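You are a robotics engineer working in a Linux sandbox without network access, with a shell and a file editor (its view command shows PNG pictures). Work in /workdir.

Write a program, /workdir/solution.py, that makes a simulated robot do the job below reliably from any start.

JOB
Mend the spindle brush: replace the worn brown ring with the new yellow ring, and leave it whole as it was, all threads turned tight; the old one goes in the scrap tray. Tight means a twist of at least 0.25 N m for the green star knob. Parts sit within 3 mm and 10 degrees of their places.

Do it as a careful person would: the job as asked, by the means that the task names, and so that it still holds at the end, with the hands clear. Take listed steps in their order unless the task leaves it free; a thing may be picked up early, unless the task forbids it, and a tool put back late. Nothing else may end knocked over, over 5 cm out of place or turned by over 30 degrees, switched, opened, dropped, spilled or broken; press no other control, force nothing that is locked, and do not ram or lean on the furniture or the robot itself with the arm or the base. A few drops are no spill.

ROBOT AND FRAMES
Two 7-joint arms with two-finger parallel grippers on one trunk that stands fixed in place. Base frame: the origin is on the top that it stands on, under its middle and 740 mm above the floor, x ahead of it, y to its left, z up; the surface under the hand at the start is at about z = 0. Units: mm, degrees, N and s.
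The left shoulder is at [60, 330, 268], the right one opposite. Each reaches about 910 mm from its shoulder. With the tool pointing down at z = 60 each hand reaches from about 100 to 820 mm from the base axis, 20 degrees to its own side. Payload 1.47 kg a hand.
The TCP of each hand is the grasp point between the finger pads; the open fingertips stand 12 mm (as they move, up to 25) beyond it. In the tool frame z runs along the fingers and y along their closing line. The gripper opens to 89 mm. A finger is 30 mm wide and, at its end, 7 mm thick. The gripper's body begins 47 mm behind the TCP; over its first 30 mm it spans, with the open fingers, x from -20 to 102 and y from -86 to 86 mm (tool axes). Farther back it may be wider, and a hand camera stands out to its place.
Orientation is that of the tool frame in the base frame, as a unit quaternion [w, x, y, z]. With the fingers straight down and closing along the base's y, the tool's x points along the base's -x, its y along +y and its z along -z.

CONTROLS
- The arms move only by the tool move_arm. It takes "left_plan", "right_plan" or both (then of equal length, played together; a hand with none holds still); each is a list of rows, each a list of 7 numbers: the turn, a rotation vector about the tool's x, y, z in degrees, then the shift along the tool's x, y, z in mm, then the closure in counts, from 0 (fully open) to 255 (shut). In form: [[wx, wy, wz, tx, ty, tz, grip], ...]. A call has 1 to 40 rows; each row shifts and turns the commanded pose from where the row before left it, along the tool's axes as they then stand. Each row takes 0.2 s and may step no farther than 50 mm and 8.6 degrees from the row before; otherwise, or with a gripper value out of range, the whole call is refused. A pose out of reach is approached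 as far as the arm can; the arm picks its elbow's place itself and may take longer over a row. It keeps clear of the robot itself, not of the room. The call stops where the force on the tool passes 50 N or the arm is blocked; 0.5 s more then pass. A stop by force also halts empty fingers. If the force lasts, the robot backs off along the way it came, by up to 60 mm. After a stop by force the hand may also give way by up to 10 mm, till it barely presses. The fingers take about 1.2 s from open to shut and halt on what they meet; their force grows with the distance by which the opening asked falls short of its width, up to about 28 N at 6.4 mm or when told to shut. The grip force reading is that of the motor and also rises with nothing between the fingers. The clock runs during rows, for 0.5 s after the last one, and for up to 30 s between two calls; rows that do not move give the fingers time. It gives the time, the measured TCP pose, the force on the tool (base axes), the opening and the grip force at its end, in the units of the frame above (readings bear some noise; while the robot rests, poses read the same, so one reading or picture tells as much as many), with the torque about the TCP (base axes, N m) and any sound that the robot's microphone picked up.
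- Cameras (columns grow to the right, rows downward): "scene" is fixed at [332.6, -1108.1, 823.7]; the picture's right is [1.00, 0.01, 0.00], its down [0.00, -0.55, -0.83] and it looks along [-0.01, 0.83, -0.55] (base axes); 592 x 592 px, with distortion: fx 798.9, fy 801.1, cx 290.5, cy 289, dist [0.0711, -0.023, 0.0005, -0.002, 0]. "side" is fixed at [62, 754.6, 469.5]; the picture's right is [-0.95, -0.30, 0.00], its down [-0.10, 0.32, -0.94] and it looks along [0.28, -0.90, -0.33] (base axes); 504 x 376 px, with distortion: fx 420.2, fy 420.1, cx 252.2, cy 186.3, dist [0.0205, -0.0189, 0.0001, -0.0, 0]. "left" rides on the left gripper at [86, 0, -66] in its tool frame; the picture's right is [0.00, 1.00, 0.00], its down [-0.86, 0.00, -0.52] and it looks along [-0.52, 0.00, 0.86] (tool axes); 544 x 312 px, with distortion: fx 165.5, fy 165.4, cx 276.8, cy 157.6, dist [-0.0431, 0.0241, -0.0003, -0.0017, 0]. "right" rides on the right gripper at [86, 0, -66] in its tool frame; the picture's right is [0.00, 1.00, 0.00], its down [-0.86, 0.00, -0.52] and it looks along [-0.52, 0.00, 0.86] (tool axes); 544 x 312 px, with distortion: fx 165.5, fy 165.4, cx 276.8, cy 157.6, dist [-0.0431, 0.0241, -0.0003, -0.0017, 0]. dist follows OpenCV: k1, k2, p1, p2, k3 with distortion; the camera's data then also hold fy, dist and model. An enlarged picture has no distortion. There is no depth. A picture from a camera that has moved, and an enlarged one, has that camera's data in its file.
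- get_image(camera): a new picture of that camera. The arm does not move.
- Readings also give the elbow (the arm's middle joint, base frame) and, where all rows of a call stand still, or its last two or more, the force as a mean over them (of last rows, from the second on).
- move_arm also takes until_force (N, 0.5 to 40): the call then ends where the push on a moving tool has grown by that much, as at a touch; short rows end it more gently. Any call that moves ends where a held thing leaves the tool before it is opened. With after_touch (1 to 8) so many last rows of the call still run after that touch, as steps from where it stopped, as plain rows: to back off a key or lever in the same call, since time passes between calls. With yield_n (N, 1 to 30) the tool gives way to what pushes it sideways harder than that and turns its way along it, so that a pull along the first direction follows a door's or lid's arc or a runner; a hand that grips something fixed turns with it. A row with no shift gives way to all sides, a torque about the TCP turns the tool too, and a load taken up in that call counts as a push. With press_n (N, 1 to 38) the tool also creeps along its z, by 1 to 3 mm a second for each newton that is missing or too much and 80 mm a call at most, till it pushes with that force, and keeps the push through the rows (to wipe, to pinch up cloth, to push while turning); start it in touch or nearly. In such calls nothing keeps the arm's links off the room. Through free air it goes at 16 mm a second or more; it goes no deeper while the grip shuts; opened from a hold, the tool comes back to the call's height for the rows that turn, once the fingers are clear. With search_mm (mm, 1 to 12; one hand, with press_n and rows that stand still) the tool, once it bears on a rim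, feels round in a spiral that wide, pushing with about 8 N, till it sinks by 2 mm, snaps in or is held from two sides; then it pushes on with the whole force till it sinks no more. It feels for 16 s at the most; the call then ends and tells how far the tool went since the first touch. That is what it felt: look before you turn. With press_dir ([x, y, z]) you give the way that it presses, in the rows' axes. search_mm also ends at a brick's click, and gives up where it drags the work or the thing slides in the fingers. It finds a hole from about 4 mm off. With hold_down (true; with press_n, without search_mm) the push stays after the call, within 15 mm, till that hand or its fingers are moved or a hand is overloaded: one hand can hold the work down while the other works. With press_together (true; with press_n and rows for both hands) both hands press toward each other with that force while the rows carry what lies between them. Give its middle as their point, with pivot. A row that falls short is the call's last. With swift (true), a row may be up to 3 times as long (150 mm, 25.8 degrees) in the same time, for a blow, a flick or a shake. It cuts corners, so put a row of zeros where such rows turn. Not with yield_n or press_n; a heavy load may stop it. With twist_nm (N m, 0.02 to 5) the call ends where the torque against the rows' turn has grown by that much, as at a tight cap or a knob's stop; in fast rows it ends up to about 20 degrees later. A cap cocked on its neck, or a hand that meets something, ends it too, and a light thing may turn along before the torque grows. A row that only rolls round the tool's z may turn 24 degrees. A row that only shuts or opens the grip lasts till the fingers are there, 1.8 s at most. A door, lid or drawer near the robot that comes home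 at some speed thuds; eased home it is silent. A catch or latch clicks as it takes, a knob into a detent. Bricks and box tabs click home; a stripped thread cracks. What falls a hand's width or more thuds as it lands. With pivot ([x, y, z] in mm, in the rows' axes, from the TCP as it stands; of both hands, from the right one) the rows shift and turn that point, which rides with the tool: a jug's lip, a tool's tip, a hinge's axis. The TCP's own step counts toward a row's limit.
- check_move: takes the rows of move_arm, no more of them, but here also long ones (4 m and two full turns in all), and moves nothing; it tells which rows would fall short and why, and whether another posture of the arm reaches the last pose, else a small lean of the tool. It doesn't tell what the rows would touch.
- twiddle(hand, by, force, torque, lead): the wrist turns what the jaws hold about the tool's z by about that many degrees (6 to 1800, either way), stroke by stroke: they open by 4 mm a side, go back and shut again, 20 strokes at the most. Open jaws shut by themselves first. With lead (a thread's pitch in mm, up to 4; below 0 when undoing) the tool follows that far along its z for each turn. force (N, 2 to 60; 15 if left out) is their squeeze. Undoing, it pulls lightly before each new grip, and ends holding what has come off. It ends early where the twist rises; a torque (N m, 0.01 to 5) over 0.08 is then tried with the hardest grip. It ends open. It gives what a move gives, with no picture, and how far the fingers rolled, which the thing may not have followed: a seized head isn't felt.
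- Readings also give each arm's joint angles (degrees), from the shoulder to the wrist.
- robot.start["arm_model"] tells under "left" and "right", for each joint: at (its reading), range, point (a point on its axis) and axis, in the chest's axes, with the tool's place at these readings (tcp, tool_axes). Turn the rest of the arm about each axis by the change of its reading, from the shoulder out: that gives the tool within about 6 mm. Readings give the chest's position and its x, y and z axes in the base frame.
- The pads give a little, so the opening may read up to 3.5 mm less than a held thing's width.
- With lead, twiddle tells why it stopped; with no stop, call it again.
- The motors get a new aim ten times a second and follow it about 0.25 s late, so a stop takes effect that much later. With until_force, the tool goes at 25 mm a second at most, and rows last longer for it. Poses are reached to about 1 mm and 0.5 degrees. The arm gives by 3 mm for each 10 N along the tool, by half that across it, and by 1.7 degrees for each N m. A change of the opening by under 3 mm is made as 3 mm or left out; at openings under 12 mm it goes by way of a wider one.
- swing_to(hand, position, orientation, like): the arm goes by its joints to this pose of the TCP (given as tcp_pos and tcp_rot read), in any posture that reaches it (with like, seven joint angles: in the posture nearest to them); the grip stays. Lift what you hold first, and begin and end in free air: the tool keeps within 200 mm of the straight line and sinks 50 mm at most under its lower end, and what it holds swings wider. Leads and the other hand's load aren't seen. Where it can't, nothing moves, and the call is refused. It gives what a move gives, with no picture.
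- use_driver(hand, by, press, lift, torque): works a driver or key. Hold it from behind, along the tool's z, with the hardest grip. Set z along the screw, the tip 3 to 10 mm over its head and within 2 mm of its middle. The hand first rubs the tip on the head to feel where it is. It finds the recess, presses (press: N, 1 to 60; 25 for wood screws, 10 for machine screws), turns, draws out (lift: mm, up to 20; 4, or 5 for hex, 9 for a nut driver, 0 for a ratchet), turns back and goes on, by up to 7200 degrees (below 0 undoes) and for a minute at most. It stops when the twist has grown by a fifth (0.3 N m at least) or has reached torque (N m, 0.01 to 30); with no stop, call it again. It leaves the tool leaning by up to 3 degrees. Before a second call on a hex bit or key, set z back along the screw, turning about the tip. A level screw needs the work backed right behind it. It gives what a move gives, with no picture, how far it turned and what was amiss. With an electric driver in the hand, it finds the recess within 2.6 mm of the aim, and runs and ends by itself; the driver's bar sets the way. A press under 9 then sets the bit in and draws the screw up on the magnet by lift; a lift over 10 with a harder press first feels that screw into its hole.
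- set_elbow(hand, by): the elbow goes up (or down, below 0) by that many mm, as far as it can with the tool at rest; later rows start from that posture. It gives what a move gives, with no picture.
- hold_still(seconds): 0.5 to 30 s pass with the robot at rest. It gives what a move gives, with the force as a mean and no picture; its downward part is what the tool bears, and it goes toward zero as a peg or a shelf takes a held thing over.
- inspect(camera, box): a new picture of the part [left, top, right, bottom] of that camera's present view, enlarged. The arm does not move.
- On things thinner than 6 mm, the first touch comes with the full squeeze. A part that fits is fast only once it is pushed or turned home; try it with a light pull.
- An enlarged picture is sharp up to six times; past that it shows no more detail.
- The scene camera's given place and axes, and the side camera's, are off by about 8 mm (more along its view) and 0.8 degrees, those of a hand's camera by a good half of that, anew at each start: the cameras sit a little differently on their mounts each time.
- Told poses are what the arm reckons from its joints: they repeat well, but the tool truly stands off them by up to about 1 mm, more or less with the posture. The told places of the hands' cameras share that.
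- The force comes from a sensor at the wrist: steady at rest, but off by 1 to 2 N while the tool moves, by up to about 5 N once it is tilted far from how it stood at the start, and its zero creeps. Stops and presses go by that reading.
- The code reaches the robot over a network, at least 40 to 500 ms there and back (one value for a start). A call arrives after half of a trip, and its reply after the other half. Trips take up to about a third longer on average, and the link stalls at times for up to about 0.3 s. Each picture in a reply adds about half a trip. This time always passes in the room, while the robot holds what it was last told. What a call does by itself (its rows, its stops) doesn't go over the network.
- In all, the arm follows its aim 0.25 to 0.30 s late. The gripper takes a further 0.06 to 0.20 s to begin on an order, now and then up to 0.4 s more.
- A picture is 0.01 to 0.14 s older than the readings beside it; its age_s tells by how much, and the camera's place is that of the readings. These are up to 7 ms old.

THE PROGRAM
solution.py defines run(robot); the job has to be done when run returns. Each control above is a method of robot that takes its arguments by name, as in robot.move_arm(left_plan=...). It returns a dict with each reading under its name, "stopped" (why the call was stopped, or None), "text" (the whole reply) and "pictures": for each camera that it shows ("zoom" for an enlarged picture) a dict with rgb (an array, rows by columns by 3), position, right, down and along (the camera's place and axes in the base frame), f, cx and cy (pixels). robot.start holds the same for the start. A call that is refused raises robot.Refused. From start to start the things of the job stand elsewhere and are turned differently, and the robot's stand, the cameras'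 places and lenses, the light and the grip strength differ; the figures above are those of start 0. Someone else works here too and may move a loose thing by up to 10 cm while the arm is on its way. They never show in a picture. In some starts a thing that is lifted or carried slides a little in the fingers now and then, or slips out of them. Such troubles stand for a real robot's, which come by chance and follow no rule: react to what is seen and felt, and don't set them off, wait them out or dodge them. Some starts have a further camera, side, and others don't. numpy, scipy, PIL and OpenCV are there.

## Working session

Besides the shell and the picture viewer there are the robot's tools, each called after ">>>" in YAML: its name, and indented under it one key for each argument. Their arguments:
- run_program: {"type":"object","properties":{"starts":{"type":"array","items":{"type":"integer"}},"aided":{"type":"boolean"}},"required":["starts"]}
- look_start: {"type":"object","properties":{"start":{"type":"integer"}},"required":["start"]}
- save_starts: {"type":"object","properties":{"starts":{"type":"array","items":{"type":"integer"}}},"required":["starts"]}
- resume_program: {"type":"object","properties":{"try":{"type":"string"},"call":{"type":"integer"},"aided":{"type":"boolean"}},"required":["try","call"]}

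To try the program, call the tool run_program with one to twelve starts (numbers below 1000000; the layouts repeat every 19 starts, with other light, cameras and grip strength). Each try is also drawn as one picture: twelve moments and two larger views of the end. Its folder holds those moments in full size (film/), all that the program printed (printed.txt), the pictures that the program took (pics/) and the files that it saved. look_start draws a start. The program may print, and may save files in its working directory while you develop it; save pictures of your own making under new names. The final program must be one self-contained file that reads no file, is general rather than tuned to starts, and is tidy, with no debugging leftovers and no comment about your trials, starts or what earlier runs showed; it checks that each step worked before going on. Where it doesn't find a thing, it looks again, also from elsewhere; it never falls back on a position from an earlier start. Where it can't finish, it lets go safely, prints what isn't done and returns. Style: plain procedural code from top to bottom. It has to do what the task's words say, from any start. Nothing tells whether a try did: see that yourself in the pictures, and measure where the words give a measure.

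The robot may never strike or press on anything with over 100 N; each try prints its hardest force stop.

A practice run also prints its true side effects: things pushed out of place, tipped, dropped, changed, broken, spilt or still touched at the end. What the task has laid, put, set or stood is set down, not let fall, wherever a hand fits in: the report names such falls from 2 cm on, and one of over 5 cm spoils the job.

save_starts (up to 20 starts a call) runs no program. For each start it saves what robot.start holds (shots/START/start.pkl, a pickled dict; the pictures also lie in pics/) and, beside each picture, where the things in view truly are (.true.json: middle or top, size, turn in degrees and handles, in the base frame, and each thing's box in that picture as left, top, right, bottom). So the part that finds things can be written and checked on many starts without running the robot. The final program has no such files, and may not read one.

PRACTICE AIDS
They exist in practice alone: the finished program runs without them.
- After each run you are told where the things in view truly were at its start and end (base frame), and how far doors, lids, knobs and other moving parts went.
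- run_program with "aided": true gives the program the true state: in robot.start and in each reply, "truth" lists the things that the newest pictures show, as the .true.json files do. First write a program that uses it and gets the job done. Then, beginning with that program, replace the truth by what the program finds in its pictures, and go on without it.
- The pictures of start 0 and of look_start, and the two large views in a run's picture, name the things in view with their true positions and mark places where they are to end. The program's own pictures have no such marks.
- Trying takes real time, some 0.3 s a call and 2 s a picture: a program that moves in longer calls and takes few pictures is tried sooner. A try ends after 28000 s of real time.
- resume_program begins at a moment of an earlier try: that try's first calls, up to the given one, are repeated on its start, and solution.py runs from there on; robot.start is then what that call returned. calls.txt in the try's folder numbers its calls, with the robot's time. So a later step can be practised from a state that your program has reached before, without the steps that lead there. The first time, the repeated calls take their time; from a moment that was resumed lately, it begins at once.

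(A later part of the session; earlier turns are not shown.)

```bash
cd /workdir && ls && wc -l sol.py && sed -n 1,420p sol.py
```

```text
dev
pics
runs
shots
sol.py
solution.py
start0
summ.py
1295 sol.py
"""Mend the spindle brush: put the yellow ring in the place of the worn brown one.

Lengths are in mm, angles in degrees and forces in N, all in the base frame. A hand's attitude is
a heading (the side on which its camera stands) and a tilt of the fingers toward that heading.
"""
from contextlib import suppress
from types import SimpleNamespace

import cv2
import numpy as np
from scipy.optimize import least_squares
from scipy.spatial.transform import Rotation

SIDE = {"left": 1, "right": -1}
OTHER = {"left": "right", "right": "left"}

# What comes off the spindle, from the top down: name, kind and height of the underside.
STACK = [("knob", "knob", 154), ("flange", "flange", 144), ("upper white ring", "white", 128),
         ("upper spacer", "spacer", 118), ("lower white ring", "white", 102),
         ("lower spacer", "spacer", 92), ("brown ring", "brown", 76)]
# For each kind: diameter, height and the radius at which its coloured face begins.
SIZES = {"knob": (40, 20, 5), "flange": (40, 10, 10), "spacer": (28, 10, 8), "white": (55, 16, 15),
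         "brown": (55, 16, 15), "yellow": (55, 16, 15), "tray": (130, 30, 0)}
RINGS = ("white", "brown", "yellow")
STUD_TOP, PLATE_TOP, TRAY_FLOOR = 168, 12, 4
PITCH, THREAD = 1.25, 7  # the thread's pitch, and the knob's way down on it
TIGHT = 0.4            # N m given to the knob; the job asks for 0.25 at least
LEAN = 35              # at this tilt the stud passes between the palm and the camera
CARRY, LOOK = 215, 45  # height of a part's underside in transit, and of the last look before a grip
HEADINGS, TILTS = np.arange(-180, 180, 15), (LEAN, -30, 50, 15, -15, 62, 0)

# Colours as log ratios to the table's: red over green, blue over green, and brightness.
COLOURS = [("table", 0, 0, 0), ("pale", 0.11, -0.11, 0.2), ("grey", 0.1, -0.07, -0.9),
           ("plate", 0, -0.14, -0.7), ("knob", -0.48, -0.51, -0.7), ("knob", -0.2, -0.32, -0.3),
           ("spacer", 1.1, 0, -0.5), ("spacer", 0.55, -0.02, -0.3), ("brown", 0.3, -0.38, -0.6),
           ("yellow", 0.29, -0.85, -0.3), ("tray", 0.76, -0.6, -0.5)]
COLOUR_OF = {"white": "pale", "flange": "pale"}

# Edges seen from above: radius of the corners, their angles in one quadrant, depth below the top.
ROUND = range(0, 90, 15)
HUB = [(14.5, (20, 45, 70), 0), (10.4, (45,), 0), (8.9, (45,), 1)]
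EDGES = {"knob": [(19, ROUND, 2), (4.3, ROUND, 0)],
         "flange": [(20.1, ROUND, 0), (9.85, ROUND, 0), (8.75, ROUND, 1)],
         "spacer": [(14.05, ROUND, 0), (9.85, ROUND, 0), (8.75, ROUND, 1)],
         "white": HUB, "brown": HUB, "yellow": HUB}

# The map of the table top: a grid of points at z = 0.
CELL = 8
GRID = np.stack(np.meshgrid(np.arange(-320, 880, CELL), np.arange(-800, 880, CELL), [0.0],
                            indexing="ij"), -1)[:, :, 0]

job = SimpleNamespace()


# ---------------------------------------------------------------- geometry

def wrap(angle, period=360):
    return (angle + period / 2) % period - period / 2


def direction(heading):
    return np.array([np.cos(np.radians(heading)), np.sin(np.radians(heading)), 0.0])


def attitude(heading, tilt):
    """The tool's axes, as columns."""
    cos, sin = np.cos(np.radians(tilt)), np.sin(np.radians(tilt))
    x = cos * direction(heading) + [0, 0, sin]
    z = sin * direction(heading) - [0, 0, cos]
    return np.column_stack([x, np.cross(z, x), z])


def at_height(point, z):
    return np.array([point[0], point[1], z], float)


def apart(a, b):
    """Distance as seen from above."""
    return np.linalg.norm(np.asarray(a)[..., :2] - np.asarray(b)[..., :2], axis=-1)


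def fingertip(opening):
    """How far the fingertips stand beyond the TCP; the fingers swing on 55 mm links."""
    return np.sqrt(55 ** 2 - (opening / 2 - 9) ** 2) - 30


def grip_pose(part, underside, heading, tilt):
    """The tool's pose that holds the part there, the fingers ending level with its underside."""
    cos, sin = np.cos(np.radians(tilt)), np.sin(np.radians(tilt))
    tip = fingertip(part.width)
    up = 15 * abs(sin) + tip * cos + (3 if part.kind == "knob" else 0.5)
    back = (tip - 4 - 16 * cos) * sin
    # Next to an arm's column there is more room if the pads take the part with their edges.
    outward = at_height(underside, 0) - (60, np.copysign(330, underside[1]), 0)
    distance = np.linalg.norm(outward)
    aside = outward / distance * np.clip(120 - distance, 0, 7)
    return underside + [0, 0, up] + aside - back * direction(heading), attitude(heading, tilt)


# ---------------------------------------------------------------- the arms' model

def forward(hand, angles):
    """For rows of joint angles: the TCP, the tool's axes, and a point and axis of each joint."""
    model = job.robot.start["arm_model"][hand]
    turn = np.tile(np.eye(3), (len(angles), 1, 1))
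    shift = np.tile(job.robot.start["chest position"], (len(angles), 1))
    points, axes = [], []
    for joint in range(7):
        axis = np.array(model["axis"][joint]) / np.linalg.norm(model["axis"][joint])
        points.append(turn @ model["point"][joint] + shift)
        axes.append(turn @ axis)
        change = np.radians(angles[:, joint] - model["at"][joint])
        turn = turn @ Rotation.from_rotvec(change[:, None] * axis).as_matrix()
        shift = points[-1] - turn @ model["point"][joint]
    return (turn @ model["tcp"] + shift, turn @ np.transpose(model["tool_axes"]),
            np.stack(points, 1), np.stack(axes, 1))


def inverse(hand, poses):
    """Elbow-up joint angles for the poses, and the degrees they have to spare (< 0: no reach)."""
    goals, facings = np.array([p[0] for p in poses], float), np.array([p[1] for p in poses])
    wrist = goals - 247 * facings[:, :, 2] - [60, 330 * SIDE[hand], 0]
    bearing = np.degrees(np.arctan2(wrist[:, 1], wrist[:, 0]))
    heading = np.degrees(np.arctan2(facings[:, 1, 0], facings[:, 0, 0]))
    angles = np.tile([0.0, 5, 0, 105, 0, 70, 0], (len(poses), 1))
    angles[:, 0], angles[:, 6] = -SIDE[hand] * bearing, SIDE[hand] * (heading - bearing)
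    used = [0, 1, 3, 4, 5, 6]
    for _ in range(20):
        tcp, facing, points, axes = forward(hand, angles)
        twist = Rotation.from_matrix(facings @ facing.transpose(0, 2, 1)).as_rotvec()
        error = np.hstack([goals - tcp, 200 * twist])
        slope = np.concatenate([np.cross(axes, tcp[:, None] - points), 200 * axes], 2)[:, used]
        step = np.linalg.solve(slope @ slope.transpose(0, 2, 1) + 100 * np.eye(6),
                               slope @ error[:, :, None])[:, :, 0]
        angles[:, used] += np.degrees(step / np.maximum(1, abs(step).max(1, keepdims=True) / 0.35))
    angles = wrap(angles)
    low, high = np.transpose(job.robot.start["arm_model"][hand]["range"])
    spare = np.min([np.minimum(angles - low, high - angles).min(1),
                    angles[:, 3] - 40, angles[:, 5] - 12], axis=0)
    return angles, np.where(np.linalg.norm(error, axis=1) < 2, spare, -100)


def arm_balls(hand, angles, opening):
    """Balls that cover the arm: the centres for each row of angles, and the radii.

    The first 7 cover shoulder and upper arm, the next 7 elbow and forearm, the rest the hand.
    """
    tcp, facing, points, axes = forward(hand, angles)
    shoulder, elbow, wrist = points[:, 1], points[:, 3], points[:, 5]
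    upper, fore = (points[:, 2] - shoulder) / 293, SIDE[hand] * axes[:, 4]
    inward, outward = -SIDE[hand] * axes[:, 1], SIDE[hand] * axes[:, 3]
    links = [(shoulder + up * upper + out * inward, radius) for up, out, radius in (
        (20, 5, 56), (5, 85, 43), (50, 88, 40), (105, 52, 60), (160, 0, 48), (210, 0, 46),
        (255, 20, 48))]
    links += [(elbow + out * outward, 52) for out in (0, 65)]
    links += [(wrist + back * fore + out * outward, 48)
              for back, out in ((290, 60), (235, 20), (180, 0), (120, 0), (60, 0))]
    links += [(wrist + out * axes[:, 5], 44) for out in (-22, 22)]
    y, tip = opening / 2, fingertip(opening)
    tool = [(0, 0, -150, 42), (0, 0, -195, 46), (0, 0, -250, 44), (-35, 0, -102, 35),
            (86, 0, -66, 22), (90, 0, -88, 20), (55, 0, -100, 12)]
    for s in (-1, 1):
        tool += [(9, s * (y + 4), tip - 8, 10), (-9, s * (y + 4), tip - 8, 10),
                 (0, s * (y + 4), tip - 34, 16), (0, s * (y + 28), tip - 74, 21),
                 (0, s * 24, -72, 30), (0, s * 18, -110, 40)]
    links += [(tcp + facing @ ball[:3], ball[3]) for ball in tool]
    return np.stack([link[0] for link in links], 1), np.array([link[1] for link in links], float)


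def trunk_balls():
    """Balls that cover the two arms' columns and the mast between them."""
    balls = [(60, y, z, 60 if z > 60 else 72) for y in (-330, 330) for z in range(15, 240, 35)]
    balls += [(-10, y, 40, 34) for y in (-330, 330)]
    balls += [(0, 0, z, 42) for z in (0, 30)] + [(x, 0, 92, 22) for x in range(-90, 50, 26)]
    balls += [(-min(130, 0.29 * (z - 105)), 0, z, 16) for z in range(130, 800, 25)]
    return np.array(balls, float)[:, :3], np.array(balls, float)[:, 3]


def lumps(ignore):
    """What stands on the table, as upright rings: centre, mid radius, half thickness and top."""
    found = [((60, y), 0, 68, 15) for y in (-330, 330)]
    if job.axis is not None and "spindle" not in ignore:
        found.append((job.axis, 0, 28, 176))
    if job.axis is not None and "plate" not in ignore:
        found.append((job.axis, 0, 62, PLATE_TOP))
    for thing in job.things:
        if thing.place is not None and not thing.mounted and thing.name not in ignore:
            shape = (76, 16) if thing.kind == "tray" else (0, thing.width / 2)
            found.append((thing.place, *shape, thing.place[2] + thing.height))
    return found


def room_at(points):
    """Distance from the leaflet and the table's edges, seen from above (< 0: beyond them)."""
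    index = np.round((points[..., :2] - GRID[0, 0, :2]) / CELL).astype(int)
    index = np.clip(index, 0, np.array(job.room.shape) - 1)
    return job.room[index[..., 0], index[..., 1]]


def clearance(hand, angles, opening, other_angles, ignore=(), load=0):
    """For each row of joint angles, the least gap between the arm (with its load) and all else."""
    centres, radii = arm_balls(hand, angles, opening)
    if load:
        tcp, facing = forward(hand, angles)[:2]
        centres = np.concatenate([centres, (tcp + 14 * facing[:, :, 2])[:, None]], 1)
        radii = np.append(radii, load)
    own = np.linalg.norm(centres[:, 14:, None] - centres[:, None, :7], axis=3)
    gaps = [(own - radii[14:, None] - radii[:7]).min((1, 2))]
    centres, radii = centres[:, 7:], radii[7:]
    other, other_radii = arm_balls(OTHER[hand], np.array([other_angles], float), 89)
    for fixed, fixed_radii in (trunk_balls(), (other[0], other_radii)):
        between = np.linalg.norm(centres[:, :, None] - fixed, axis=3)
        gaps.append((between - radii[:, None] - fixed_radii).min((1, 2)))
    # The robot keeps about 9 mm clear of itself unasked, so a little less is still worth a try.
    gaps = [np.maximum(gap - 9, 2.2 + 0.2 * gap) for gap in gaps]
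    z = centres[:, :, 2]
    for centre, middle, half, top in lumps(ignore):
        beside = abs(apart(centres, centre) - middle) - half
        gap = (np.hypot(np.maximum(beside, 0), np.maximum(z - top, 0)) - radii).min(1)
        # The fingers are thinner than their balls, and feel their way past low things.
        gaps.append(np.maximum(gap, 3.4 + 0.2 * gap) if top < 40 else gap)
    # The leaflet, and whatever is off the table, counts as a steep bank 275 mm high.
    gaps.append((np.maximum(0.32 * z + 0.95 * room_at(centres), z - 275) - radii).min(1))
    return np.min(gaps, axis=0)


def ease(hand, poses, opening, ignore=()):
    """How much the poses have to spare, in joint range and in room, with the other arm at rest."""
    angles, spare = inverse(hand, poses)
    resting = job.rest_angles[OTHER[hand]]
    return np.minimum(2 * spare, clearance(hand, angles, opening, resting, ignore))


def grip_ease(hand, part, underside, headings, tilt):
    """For each heading, the ease of the whole way down to a part lying there."""
    heights = (underside[2], LOOK, 120, CARRY)
    poses = [grip_pose(part, at_height(underside, z), h, tilt) for h in headings for z in heights]
    ignore = [part.name, "plate"] if underside[2] >= PLATE_TOP else [part.name]
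    return ease(hand, poses, part.width + 20, ignore).reshape(len(headings), -1).min(1)


# ---------------------------------------------------------------- moving

def command(name, **arguments):
    reply = getattr(job.robot, name)(**arguments)
    if "left_tcp_pos" in reply:
        job.reading = reply
    return reply


def pose(hand):
    w, x, y, z = job.reading[hand + "_tcp_rot"]
    return np.array(job.reading[hand + "_tcp_pos"]), Rotation.from_quat([x, y, z, w]).as_matrix()


def heading_of(hand):
    facing = job.aim[hand][1]
    return np.degrees(np.arctan2(facing[1, 0], facing[0, 0]))


def play(hand, poses, **stops):
    """Lead the tool through the poses, a row for each; tells whether it got to the last one."""
    position, facing = job.aim[hand]
    plan = []
    for next_position, next_facing in poses:
        # Rows count in tenths, so each one makes up for the rounding of those before it.
        turn = Rotation.from_matrix(facing.T @ next_facing).as_rotvec(degrees=True).round(1)
        shift = (facing.T @ (next_position - position)).round(1)
        plan.append([*turn.tolist(), *shift.tolist(), job.closure[hand]])
        position = position + facing @ shift
        facing = facing @ Rotation.from_rotvec(turn, degrees=True).as_matrix()
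    stopped = command("move_arm", **{hand + "_plan": plan}, **stops)["stopped"]
    reached = pose(hand)
    arrived = (not stopped and np.linalg.norm(reached[0] - position) < 5
               and Rotation.from_matrix(reached[1].T @ facing).magnitude() < np.radians(4))
    job.aim[hand] = (position, facing) if arrived else reached
    return arrived


def move(hand, position, facing=None, step=35, **stops):
    """Move the tool along a straight line; tells whether it got there."""
    start, axes = job.aim[hand]
    turn = np.zeros(3) if facing is None else Rotation.from_matrix(axes.T @ facing).as_rotvec()
    count = max(np.linalg.norm(position - start) / step, np.degrees(np.linalg.norm(turn)) / 8)
    shares = np.linspace(0, 1, int(np.clip(np.ceil(count), 1, 40)) + 1)[1:]
    return play(hand, [(start + share * (position - start),
                        axes @ Rotation.from_rotvec(share * turn).as_matrix())
                       for share in shares], **stops)


def roll(hand, angle, step=23, lead=0, **stops):
    """Roll the tool about its own z; with the fingers down, > 0 is clockwise from above.

    With lead, the tool advances that far for each full turn, as on a thread.
    """
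    start, axes = job.aim[hand]
    turns = np.linspace(0, angle, int(abs(angle) / step) + 2)[1:]
    return play(hand, [(start + lead * turn / 360 * axes[:, 2],
                        axes @ Rotation.from_euler("z", turn, degrees=True).as_matrix())
                       for turn in turns], **stops)


def lower(hand, position, facing, force, step=5):
    """Go down until something resists twice at one height; returns the height that is left."""
    for _ in range(5):
        before = pose(hand)[0][2]
        if move(hand, position, facing, step, until_force=force) or before - pose(hand)[0][2] < 2:
            break
    return pose(hand)[0][2] - position[2]


def rise(hand, z=CARRY + 28):
    """Go straight up, if the tool is lower than that."""
    position = job.aim[hand][0]
    if position[2] < z - 10 and not move(hand, at_height(position, z), step=15):
        if not move(hand, at_height(position, z), step=15) and pose(hand)[0][2] < z - 25:
            raise RuntimeError(f"the {hand} hand cannot rise")


def closure_for(opening):
    return int(np.clip((89 - opening) / 0.35, 0, 255)) if opening else 255


def set_opening(hand, opening):
    job.closure[hand] = closure_for(opening)
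    play(hand, [job.aim[hand]])


def holds(hand, part):
    return abs(job.reading[hand + "_width"] - part.width) < (4 if part.kind == "knob" else 2.5)


def routes(hand, goal):
    """Ways to the goal pose as lists of joint angles, the clear and short ones first."""
    now, end = np.array(job.reading[hand + "_joint angles"]), inverse(hand, [goal])[0][0]
    ways = [[now, end]]
    for z in (320, 400, 480):
        lifted = [(at_height(p, max(z, p[2])), facing) for p, facing in (pose(hand), goal)]
        angles, spare = inverse(hand, lifted)
        ways.append([now, *angles[spare > 0], end])
    if job.rest_angles:
        ways += [[*way[:2], job.rest_angles[hand], *way[-2:]] for way in ways[1:]]
    other = job.reading[OTHER[hand] + "_joint angles"]
    opening, load = job.reading[hand + "_width"], 30 * (job.held is not None)
    gaps = []
    for way in ways:
        path = np.vstack([np.linspace(a, b, 25) for a, b in zip(way, way[1:])])
        gap = clearance(hand, path, opening, other, load=load)
        gaps.append(min(0, gap.min() - min(15, gap[0] - 3, gap[-1] - 3)))
    return [ways[i] for i in np.argsort(-np.array(gaps), kind="stable") if gaps[i] > -15]


def swing(hand, start, end, splits=3):
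    """Go from one set of joint angles to another, in halves where it is too far for one swing."""
    if abs(end - start).max() < 0.3:
        return True
    if abs(end - start)[:6].max() < 70:
        tcp, facing = forward(hand, end[None])[:2]
        x, y, z, w = Rotation.from_matrix(facing[0]).as_quat().tolist()
        with suppress(job.robot.Refused):
            reply = command("swing_to", hand=hand, position=tcp[0].tolist(),
                            orientation=[w, x, y, z], like=end.tolist())
            job.aim[hand] = pose(hand)
            return not reply["stopped"]
    middle = (start + end) / 2
    return (splits > 0 and swing(hand, start, middle, splits - 1)
            and swing(hand, middle, end, splits - 1))


def travel(hand, goal):
    """Take the hand over all obstacles to the goal pose; tells whether it got there."""
    rise(hand)
    job.resting[hand] = False
    for choice in (0, 1, 3):
        for way in routes(hand, goal)[choice:choice + 1]:
            if all(swing(hand, start, end) for start, end in zip(way, way[1:])):
                return True
    return False


def rest(hand):
    if job.rest_poses and not job.resting[hand]:
        job.resting[hand] = travel(hand, job.rest_poses[hand])


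def reach(hand, goal):
    """Travel to the goal pose, once the other arm has made way; tells whether it got there."""
    rest(OTHER[hand])
    return travel(hand, goal)


# ---------------------------------------------------------------- pictures

def camera_axes(data):
    return np.column_stack([data["right"], data["down"], data["along"]])


def new_picture(hand, data):
    return SimpleNamespace(hand=hand, rgb=data["rgb"], position=np.array(data["position"]),
                           axes=camera_axes(data), lens=data, reading=job.reading)


def true_camera(picture, error=None):
    """The camera's place and axes, corrected for how it really sits on its mount."""
    error = job.mount_error[picture.hand] if error is None else error
    return (picture.position + picture.axes @ error[:3],
            picture.axes @ Rotation.from_rotvec(np.radians(error[3:6])).as_matrix())


def project(picture, points, error=None):
    position, axes = true_camera(picture, error)
    seen = (points - position) @ axes
    x, y = np.moveaxis(seen[..., :2] / np.maximum(seen[..., 2:], 1), -1, 0)
    lens = picture.lens
    if "dist" in lens:
        k1, k2, p1, p2 = lens["dist"][:4]
        r = x * x + y * y
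        gain = 1 + k1 * r + k2 * r * r
        x, y = (x * gain + 2 * p1 * x * y + p2 * (r + 2 * x * x),
                y * gain + 2 * p2 * x * y + p1 * (r + 2 * y * y))
```

```bash
cd /workdir && sed -n 420,860p sol.py
```

```text
                y * gain + 2 * p2 * x * y + p1 * (r + 2 * y * y))
    return np.stack([lens["cx"] + lens["f"] * x, lens["cy"] + lens.get("fy", lens["f"]) * y], -1)


def wide_picture(hand):
    return new_picture(hand, command("get_image", camera=hand)["pictures"][hand])


def close_up(hand, point, size):
    """An enlarged picture of a patch of that size around the point."""
    (position, facing), (offset, axes) = pose(hand), job.mount[hand]
    view = new_picture(hand, job.robot.start["pictures"][hand])
    view.position, view.axes = position + facing @ offset, facing @ axes
    middle = project(view, point)
    half = size / 2 * view.lens["f"] / ((point - view.position) @ view.axes[:, 2])
    box = np.clip([*(middle - half), *(middle + half)], 0, view.rgb.shape[1::-1] * 2)
    reply = command("inspect", camera=hand, box=[int(v) for v in box])
    return new_picture(hand, reply["pictures"]["zoom"])


def sample(image, picture, points, how=cv2.INTER_LINEAR, outside=0):
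    pixels = project(picture, points).astype(np.float32)
    return cv2.remap(image, pixels, None, how, borderValue=(outside,) * 3)


def colours(picture, blur):
    """Each pixel's colour in the terms of COLOURS."""
    rgb = cv2.GaussianBlur(picture.rgb.astype(np.float32), (0, 0), blur)
    ratio = np.log((rgb + 4) / (job.table_colour[picture.hand] + 4))
    red, green, blue = np.moveaxis(ratio, -1, 0)
    return np.stack([red - green, blue - green, ratio.mean(-1)], -1).astype(np.float32)


def colour_map(picture, colour, points):
    """1 where a grid of points shows that colour, else 0."""
    image = colours(picture, 0.5 if "dist" in picture.lens else 1.5)
    misfit = [(((image - known[1:]) * (1, 1, 0.12)) ** 2).sum(-1) for known in COLOURS]
    match = np.array([known[0] == colour for known in COLOURS], np.float32)[np.argmin(misfit, 0)]
    return sample(match, picture, points)


def ring_mean(image, inner, outer):
    """Each cell's mean over a ring around it, with radii in cells."""
    steps = np.arange(-int(outer), int(outer) + 1)
    radius = np.hypot(*np.meshgrid(steps, steps))
    kernel = ((radius >= inner) & (radius <= outer)).astype(np.float32)
    return cv2.filter2D(image, -1, kernel / kernel.sum(), borderType=cv2.BORDER_CONSTANT)


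def likeness(picture, thing, around, span):
    """A grid of places for the thing's underside, and how well the colours fit at each."""
    cell = max(1, span / 200)
    steps = np.arange(-span - thing.width, span + thing.width, cell)
    places = np.stack(np.meshgrid(steps, steps, [0.0]), -1)[:, :, 0] + around
    face = places + [0, 0, thing.height * (1 if thing.kind in RINGS else 0.6)]
    shown = colour_map(picture, COLOUR_OF.get(thing.kind, thing.kind), face)
    inner, outer = SIZES[thing.kind][2] / cell, thing.width / 2 / cell
    score = ring_mean(shown, inner, outer - 1 / cell) - ring_mean(shown, 1.15 * outer, 1.5 * outer)
    if inner * cell > 8:
        score -= 0.6 * ring_mean(shown, 0, 0.7 * inner)
    near = apart(places, around) <= span
    return places[near], score[near]


def outline(kind, yaw):
    """Points along each straight piece of a part's edges, and the pieces' normals."""
    points, normals = [], []
    for radius, angles, depth in EDGES[kind]:
        turns = [yaw + quarter + angle for quarter in range(0, 360, 90) for angle in angles]
        corners = np.array([radius * direction(turn) for turn in turns])
        for a, b in zip(corners, np.roll(corners, -1, 0)):
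            points.append(np.linspace(a, b, 8)[1:-1] + [0, 0, SIZES[kind][1] - depth])
            normals.append([(a + b) / np.linalg.norm(a + b)])
    return np.array(points), np.array(normals)


def edge_score(image, picture, kind, places, yaw, width):
    """How much of the part's outline shows as an edge, with its underside at each of the places."""
    points, normals = outline(kind, yaw)
    inside, outside = (
        sample(image, picture, places[:, None] + (points + s * normals).reshape(-1, 3))
        for s in (-width, width))
    step = (inside - outside).reshape(len(places), *points.shape).mean(2)
    contrast = np.linalg.norm(step * (2, 2, 1), axis=-1)
    return (contrast / (contrast + 0.15)).mean(1)


def ring_yaw(picture, place):
    """The turn of a ring's square hole, told by the twelve-sided rim of its dark hub."""
    turns, radii = np.arange(0, 360, 2), np.arange(11, 17.5, 0.05)
    rays = np.array([direction(turn) for turn in turns])
    red = cv2.GaussianBlur(picture.rgb[..., 0].astype(np.float32), (0, 0), 1)
    strip = sample(red, picture, place + [0, 0, SIZES["white"][1]] + radii[:, None, None] * rays)
    strip = cv2.GaussianBlur(np.log(strip + 20), (0, 0), 0.6, sigmaY=3)
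    rim = radii[np.argmax(np.gradient(strip, axis=0), axis=0)]
    yaws = np.arange(-45, 45, 0.5)
    off = abs(wrap(turns - yaws[:, None], 90))
    misfit = rim - np.where(off < 20, 13.63 / np.cos(np.radians(off)),
                            14.16 / np.cos(np.radians(off - 32.5)))
    # Take out the errors of size and centre, giving less and less weight to stray points.
    basis = np.column_stack([rays[:, :2], np.ones(len(turns))])
    left = misfit - np.median(misfit, axis=1, keepdims=True)
    for tolerance in (1, 0.6, 0.4, 0.25, 0.15):
        weighted = basis.T / (1 + (left[:, None] / tolerance) ** 2) ** 2
        errors = np.linalg.solve(weighted @ basis, weighted @ misfit[:, :, None])
        left = misfit - (basis @ errors)[:, :, 0]
    return yaws[np.argmax((1 / (1 + (left / 0.15) ** 2)).sum(1))]


def fit_edges(picture, kind, place, span, depth=0):
    """Fit a part's outline near the place; returns the place, its yaw and the score (0 to 1).

    With depth, the place may also move that far along the line of sight.
    """
    sight = place + [0, 0, SIZES[kind][1]] - true_camera(picture)[0]
    scale = picture.lens["f"] / (sight @ picture.axes[:, 2])
    yaw = 0
    for step, width in ((0.8, 1.1), (0.4, 0.7), (0.2, 0.45), (0.08, 0.4)):
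        image = colours(picture, 0.6 * width * scale)
        shifts = np.arange(-round(span / step), round(span / step) + 1) * step
        tries = place + np.stack(np.meshgrid(shifts, shifts, [0.0]), -1).reshape(-1, 3)
        place = tries[np.argmax(edge_score(image, picture, kind, tries, yaw, width))]
        if depth:
            tries = place + np.linspace(-depth, depth, 21)[:, None] * sight / abs(sight[2])
            place = tries[np.argmax(edge_score(image, picture, kind, tries, yaw, width))]
        if kind in RINGS:
            yaw = ring_yaw(picture, place)
        span, depth = 3 * step / 2, depth / 2
    return place, yaw, edge_score(image, picture, kind, place[None], yaw, width)[0]


def measure(picture, part, around, span, depth=0):
    """Find the part within span of a place, by colour and then by its edges; None if not there."""
    places, scores = likeness(picture, part, around, span)
    if scores.max() < 0.35:
        return None
    place, yaw, score = fit_edges(picture, part.kind, places[np.argmax(scores)], 5, depth)
    return (place, yaw) if score > 0.25 else None


# ---------------------------------------------------------------- finding things

def viewpoints():
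    """Hands and poses from which their cameras look straight down on the table from high up.

    The first two lie between the shoulders. A wall may stand beyond the table's edges, so the
    others are given only where the table is known to lie below.
    """
    hands = sorted(SIDE, key=lambda hand: SIDE[hand] * pose(hand)[0][1])
    for turn in (-35, 5, 40):
        for hand in hands:
            s = SIDE[hand]
            position = [60, 330 * s, 450] + 244 * direction(s * turn)
            facing = attitude(s * (turn - 135), 31)
            if turn < 0 or room_at(position - 247 * facing[:, 2]) > 0:
                yield hand, (position, facing)


def map_table(pictures):
    """Note where the table is bare, and how far each point is from large things and its edges."""
    job.bare = np.max([colour_map(p, "table", GRID) for p in pictures], axis=0) > 0.5
    covered = (~job.bare).astype(np.uint8)
    disc = cv2.getStructuringElement(cv2.MORPH_ELLIPSE, (21, 21))
    large = cv2.morphologyEx(covered, cv2.MORPH_OPEN, disc)
    large = cv2.dilate(large, np.ones((7, 7), np.uint8)) & covered
    job.room = CELL * (cv2.distanceTransform(1 - large, cv2.DIST_L2, 5)
                       - cv2.distanceTransform(large, cv2.DIST_L2, 5))


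def unobscured(picture, places):
    """Which of the places the camera sees past the robot and the spindle."""
    balls = [trunk_balls()]
    for hand in SIDE:
        centres, radii = arm_balls(hand, np.array([picture.reading[hand + "_joint angles"]]), 0)
        count = 16 if hand == picture.hand else None
        balls.append((centres[0, :count], radii[:count]))
    if job.axis is not None:
        balls.append(([at_height(job.axis, z) for z in range(40, 170, 15)], [24] * 9))
    centres = np.vstack([b[0] for b in balls]) - picture.position
    rays = places - picture.position
    rays /= np.linalg.norm(rays, axis=1, keepdims=True)
    along = np.maximum(rays @ centres.T, 0)
    return ((centres ** 2).sum(1) - along ** 2 > np.hstack([b[1] for b in balls]) ** 2).all(1)


def floor_at(place):
    """The height of what a loose part would lie on there."""
    if job.tray.place is not None and apart(place, job.tray.place) < 60:
        return TRAY_FLOOR
    return PLATE_TOP if apart(place, job.axis) < 58 else 0


def spot(picture, thing, misses=()):
    """Look for a loose thing anywhere in a wide picture; tells whether its place is now known."""
    places, scores = likeness(picture, thing, np.array([250.0, 0, 0]), 700)
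    places, scores = places[scores > 0.4], scores[scores > 0.4]
    taken = [t.place for t in job.things if t.place is not None and t is not thing
             and not t.mounted and t.kind != "tray" and thing.kind != "tray"]
    possible = (room_at(places) > 5) & unobscured(picture, places + [0, 0, thing.height])
    possible &= sum(apart(places, place) < 25 for place in [*taken, *taken, *misses]) < 2
    if not possible.any():
        return False
    place = places[possible][np.argmax(scores[possible])]
    thing.place = at_height(place, 0 if thing.kind == "tray" else floor_at(place))
    thing.yaw, thing.mounted = None, False
    return True


def search(thing, hand, misses=()):
    """Look for a loose thing from where the hand is, then from all viewpoints of both hands."""
    thing.place = None
    rise(hand)
    if spot(wide_picture(hand), thing, misses):
        return True
    for looker, view in sorted(viewpoints(), key=lambda entry: entry[0] != hand):
        if reach(looker, view) and spot(wide_picture(looker), thing, misses):
            return True
    return False


def survey():
    """Look over the table until the spindle is found; returns the pictures."""
    for hand in SIDE:
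        set_opening(hand, 0)
    pictures, views = [], viewpoints()
    for first in views:
        for hand, view in [first] if pictures else [first, next(views)]:
            travel(hand, view)
        for hand in SIDE:
            pictures.append(wide_picture(hand))
            middle = sample(pictures[-1].rgb, pictures[-1], GRID[45:85, 70:130])
            job.table_colour.setdefault(hand, np.median(middle, (0, 1)))
        map_table(pictures)
        above = np.array([250.0, 0, job.knob.seat])
        found = [likeness(picture, job.knob, above, 600) for picture in pictures[-2:]]
        places = found[0][0]
        scores = sum(ring[1] for ring in found) * (room_at(places) > 60)
        if scores.max() > 0.55:
            job.axis = at_height(places[np.argmax(scores)], 0)
            return pictures
    raise RuntimeError("the spindle's knob is nowhere to be seen")


def find_loose_things(pictures):
    """Place the tray and the yellow ring by the survey's pictures, or else search for them."""
    map_table(pictures)
    nearest = sorted(pictures[-2:], key=lambda picture: apart(picture.position, job.axis))
    for thing in (job.tray, job.yellow):
        if not any(spot(picture, thing) for picture in nearest) and not search(thing, "left"):
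            raise RuntimeError(f"the {thing.name} is nowhere to be seen")


# ---------------------------------------------------------------- choosing how to work

def choose_rest():
    """For each arm, a pose above the table, near its own column and well away from the spindle."""
    turns = np.arange(-30, 91, 15)
    for hand, s in SIDE.items():
        places = np.array([[60, 330 * s, 470] + 300 * direction(s * turn) for turn in turns])
        best = np.argmax(np.minimum(380, apart(places, job.axis)) + np.minimum(60, room_at(places)))
        job.rest_poses[hand] = (places[best], attitude(s * (turns[best] - 135), 0))
        job.rest_angles[hand] = inverse(hand, [job.rest_poses[hand]])[0][0]


def roll_range(hand):
    """The lowest heading and the angle through which the upright hand can turn over the knob."""
    poses = [grip_pose(job.knob, at_height(job.axis, z), h, 0)
             for h in HEADINGS for z in (job.knob.seat, CARRY)]
    free = ease(hand, poses, 70, ["spindle"]).reshape(len(HEADINGS), 2).min(1) > 6
    wrist = inverse(hand, poses[::2])[0][:, 6]
    free &= abs(wrist) < 165
    runs = [np.argmin(np.roll(free, -i)) for i in range(len(free))]
    return HEADINGS[np.argmax(runs)], 15 * (max(runs) - 1)


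def choose_stance(hands):
    """Choose one of the hands, and its heading, for the work at the spindle."""
    ring, best = job.yellow, 0
    way = ((ring.seat, 0), (150, 0), (CARRY, 0), (CARRY, 50))
    for hand in hands:
        poses = [grip_pose(ring, at_height(job.axis, z) - back * direction(h), h, LEAN)
                 for h in HEADINGS for z, back in way]
        eases = ease(hand, poses, 75, ["spindle"]).reshape(len(HEADINGS), -1).min(1)
        first, stroke = roll_range(hand)
        to_tray = grip_ease(hand, job.brown, at_height(job.tray.place, TRAY_FLOOR), HEADINGS, LEAN)
        to_ring = grip_ease(hand, ring, ring.place, HEADINGS, LEAN)
        merit = min(eases.max(), 35) + stroke / 20
        merit += 8 * (to_tray.max() > 2) + 8 * (to_ring.max() > 3)
        if eases.max() > 4 and stroke >= 60 and merit > best:
            best, job.hand, job.heading = merit, hand, HEADINGS[np.argmax(eases)]
            job.first_heading, job.stroke = first, stroke
    if not best:
        raise RuntimeError("neither arm has room to work at the spindle")


def calibrate(hand):
    """Find how the hand's camera sits on its mount, from views of the knob on the spindle."""
    seat, pictures, used = at_height(job.axis, job.knob.seat), [], []
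    for tilt, ahead, aside, z in ((0, 0, 0, 240),) * 3 + (
            (LEAN, 0, 0, 235), (LEAN, -65, 35, 240), (LEAN, -20, -40, 235), (LEAN, -35, 0, 325)):
        views = [(at_height(seat, z) + ahead * direction(h) + aside * direction(h + 90),
                  attitude(h, tilt)) for h in HEADINGS]
        if tilt:
            merit = -abs(wrap(HEADINGS - (job.heading if hand == job.hand else heading_of(hand))))
        else:
            merit = np.min([abs(wrap(HEADINGS - h)) for h in used or [job.heading]], axis=0)
            merit = -abs(merit - 120)
        free = ease(hand, views, 75) > 12
        for index in [i for i in np.argsort(-merit, kind="stable") if free[i]][:5:2]:
            if reach(hand, views[index]):
                if not pictures:
                    set_opening(hand, 75)
                pictures.append(close_up(hand, seat + [0, 0, 15], 80 if pictures else 110))
                used.append(HEADINGS[index])
                break
    for _ in range(2):
        seat, agreeing = solve_mount(pictures, seat) if pictures else (seat, 0)
    if agreeing >= 4:
        job.axis = at_height(seat, 0)
    elif hand == job.hand:
        raise RuntimeError("the views of the knob do not agree")
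    else:
        job.mount_error[hand] = np.zeros(6)


def solve_mount(pictures, seat):
    """Fit the camera's mount and the knob's place; returns it and how many pictures agree."""
    hand, top = pictures[0].hand, [0, 0, job.knob.height]
    seen = []
    for picture in pictures:
        found = measure(picture, job.knob, seat, 30, depth=14)
        if found:
            distance = np.linalg.norm(found[0] + top - true_camera(picture)[0])
            seen.append((picture, project(picture, found[0] + top), distance))

    def misfit(values):
        knob = at_height(values[6:], seat[2]) + top
        terms = [values[:3] / 15, values[3:6] / 1.5, (knob - seat)[:2] / 100]
        for picture, pixel, distance in seen:
            reckoned = np.linalg.norm(knob - true_camera(picture, values)[0])
            terms.append((project(picture, knob, values) - pixel) * reckoned / picture.lens["f"])
            terms.append([(reckoned - distance) / 10])
        return np.concatenate(terms)

    fit = least_squares(misfit, [*job.mount_error[hand], *seat[:2]], loss="soft_l1")
    job.mount_error[hand] = fit.x[:6]
    return at_height(fit.x[6:], seat[2]), (np.hypot(fit.fun[8::3], fit.fun[9::3]) < 2).sum()


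def grips_for_mounting(part):
    """Hand, headings and tilt with which the part can go straight onto the spindle."""
    if part.kind == "knob":
        return job.hand, HEADINGS, 0
    if part.kind in RINGS and part.yaw is not None:
        return job.hand, job.heading + part.yaw - job.shaft_yaw + np.arange(0, 360, 90), LEAN
    return job.hand, HEADINGS, LEAN


def all_grips():
    """Every hand, heading and tilt, ending with finer steps for parts in cramped places."""
    hands = (job.hand, OTHER[job.hand])
    return ([(hand, HEADINGS, tilt) for tilt in TILTS for hand in hands]
            + [(hand, np.arange(-180, 180, 5), tilt) for tilt in (-32, LEAN, 45) for hand in hands])


def choose_grip(part, place, options):
    """Of the options (hand, headings, tilt), the first if it has room there, else a roomy one."""
    best, grip, enough = 2, None, 4.5
    for hand, headings, tilt in options:
        eases = np.minimum(grip_ease(hand, part, place, headings, tilt), 15)
        for tried, blocked in job.blocked_grips:
            if apart(tried, place) < 15 and blocked[::2] == (hand, tilt):
                eases[abs(wrap(headings - blocked[1])) < 10] = 0
        if eases.max() > best:
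            wrist = inverse(hand, [grip_pose(part, place, h, tilt) for h in headings])[0][:, 6]
            turn = abs(wrist - job.reading[hand + "_joint angles"][6])
            merit = (eases - 2) * (1 - turn / 600)
            best, grip = eases.max(), (hand, headings[np.argmax(merit)], tilt)
        if best > enough:
            break
        enough = 12
    return grip


def free_place(part, hand, tilt, taker):
    """A bare patch near the spindle where this hand can lay the part and the taker can grip it."""
    free = (ring_mean(job.bare.astype(np.float32), 0, 40 / CELL) > 0.97) & (job.room > 75)
    for centre, middle, half, _ in lumps([part.name]):
        free &= apart(GRID, centre) > middle + half + 62
    for place, _ in job.blocked_grips:
        free &= apart(GRID, place) > 60
    places = GRID[::3, ::3][free[::3, ::3]]
    column = np.minimum(apart(places, (60, 330)), apart(places, (60, -330)))
    cramped = np.maximum(0, 140 - places[:, 0]) + np.maximum(0, 220 - column)
    places = places[np.argsort(apart(places, job.axis) + 2 * cramped)][:150]
    headings = job.heading + HEADINGS[::2]
    best = (3, None)
    for count, place in enumerate(places):
        rating = grip_ease(hand, part, place, headings, tilt).max()
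        if rating > best[0]:
            taken = grip_ease(taker, part, place, headings, 0 if part.kind == "knob" else LEAN)
            # A ring may come to lie at any turn, so one side of four must be in reach for each.
            taken = taken.reshape(4, 3).max(0).min() if part.kind in RINGS else taken.max()
            best = max(best, (min(rating, taken), place), key=lambda entry: entry[0])
        if best[0] > max(8, 20 - count / 5):
            break
    if best[1] is None:
        raise RuntimeError(f"there is no room to lay down the {part.name}")
    return best[1], choose_grip(part, best[1], [(hand, headings, tilt)])[1]


# ---------------------------------------------------------------- taking and laying down

def look_for(part, hand, misses=()):
    """Find a part that has left the fingers: on the spindle, or else on the table."""
    job.held = None
    set_opening(hand, part.width + 20)
    rise(hand)
    if apart(pose(hand)[0], job.axis) < 70 and on_spindle(part):
        return
    if not search(part, hand, misses) and not on_spindle(part):
        raise RuntimeError(f"the {part.name} is lost")


def on_spindle(part):
    """Look whether the part sits on the spindle, at whatever height."""
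    if not reach(job.hand, grip_pose(job.yellow, at_height(job.axis, CARRY), job.heading, LEAN)):
        return False
    set_opening(job.hand, 80)
    picture = close_up(job.hand, at_height(job.axis, part.seat + 20), 90)
    places = np.array([at_height(job.axis, z) for z in range(part.seat - 2, STUD_TOP + 2)])
    scores = edge_score(colours(picture, 1.5), picture, part.kind, places, job.shaft_yaw, 0.7)
    found = measure(picture, part, places[np.argmax(scores)], 4)
    if found:
        part.place, part.mounted = at_height(job.axis, found[0][2]), True
    return bool(found)


def close_on(part, hand, heading, tilt):
    """Go down around the part, grip it and lift it; tells whether the hand then holds it."""
    position, facing = grip_pose(part, part.place, heading, tilt)
```

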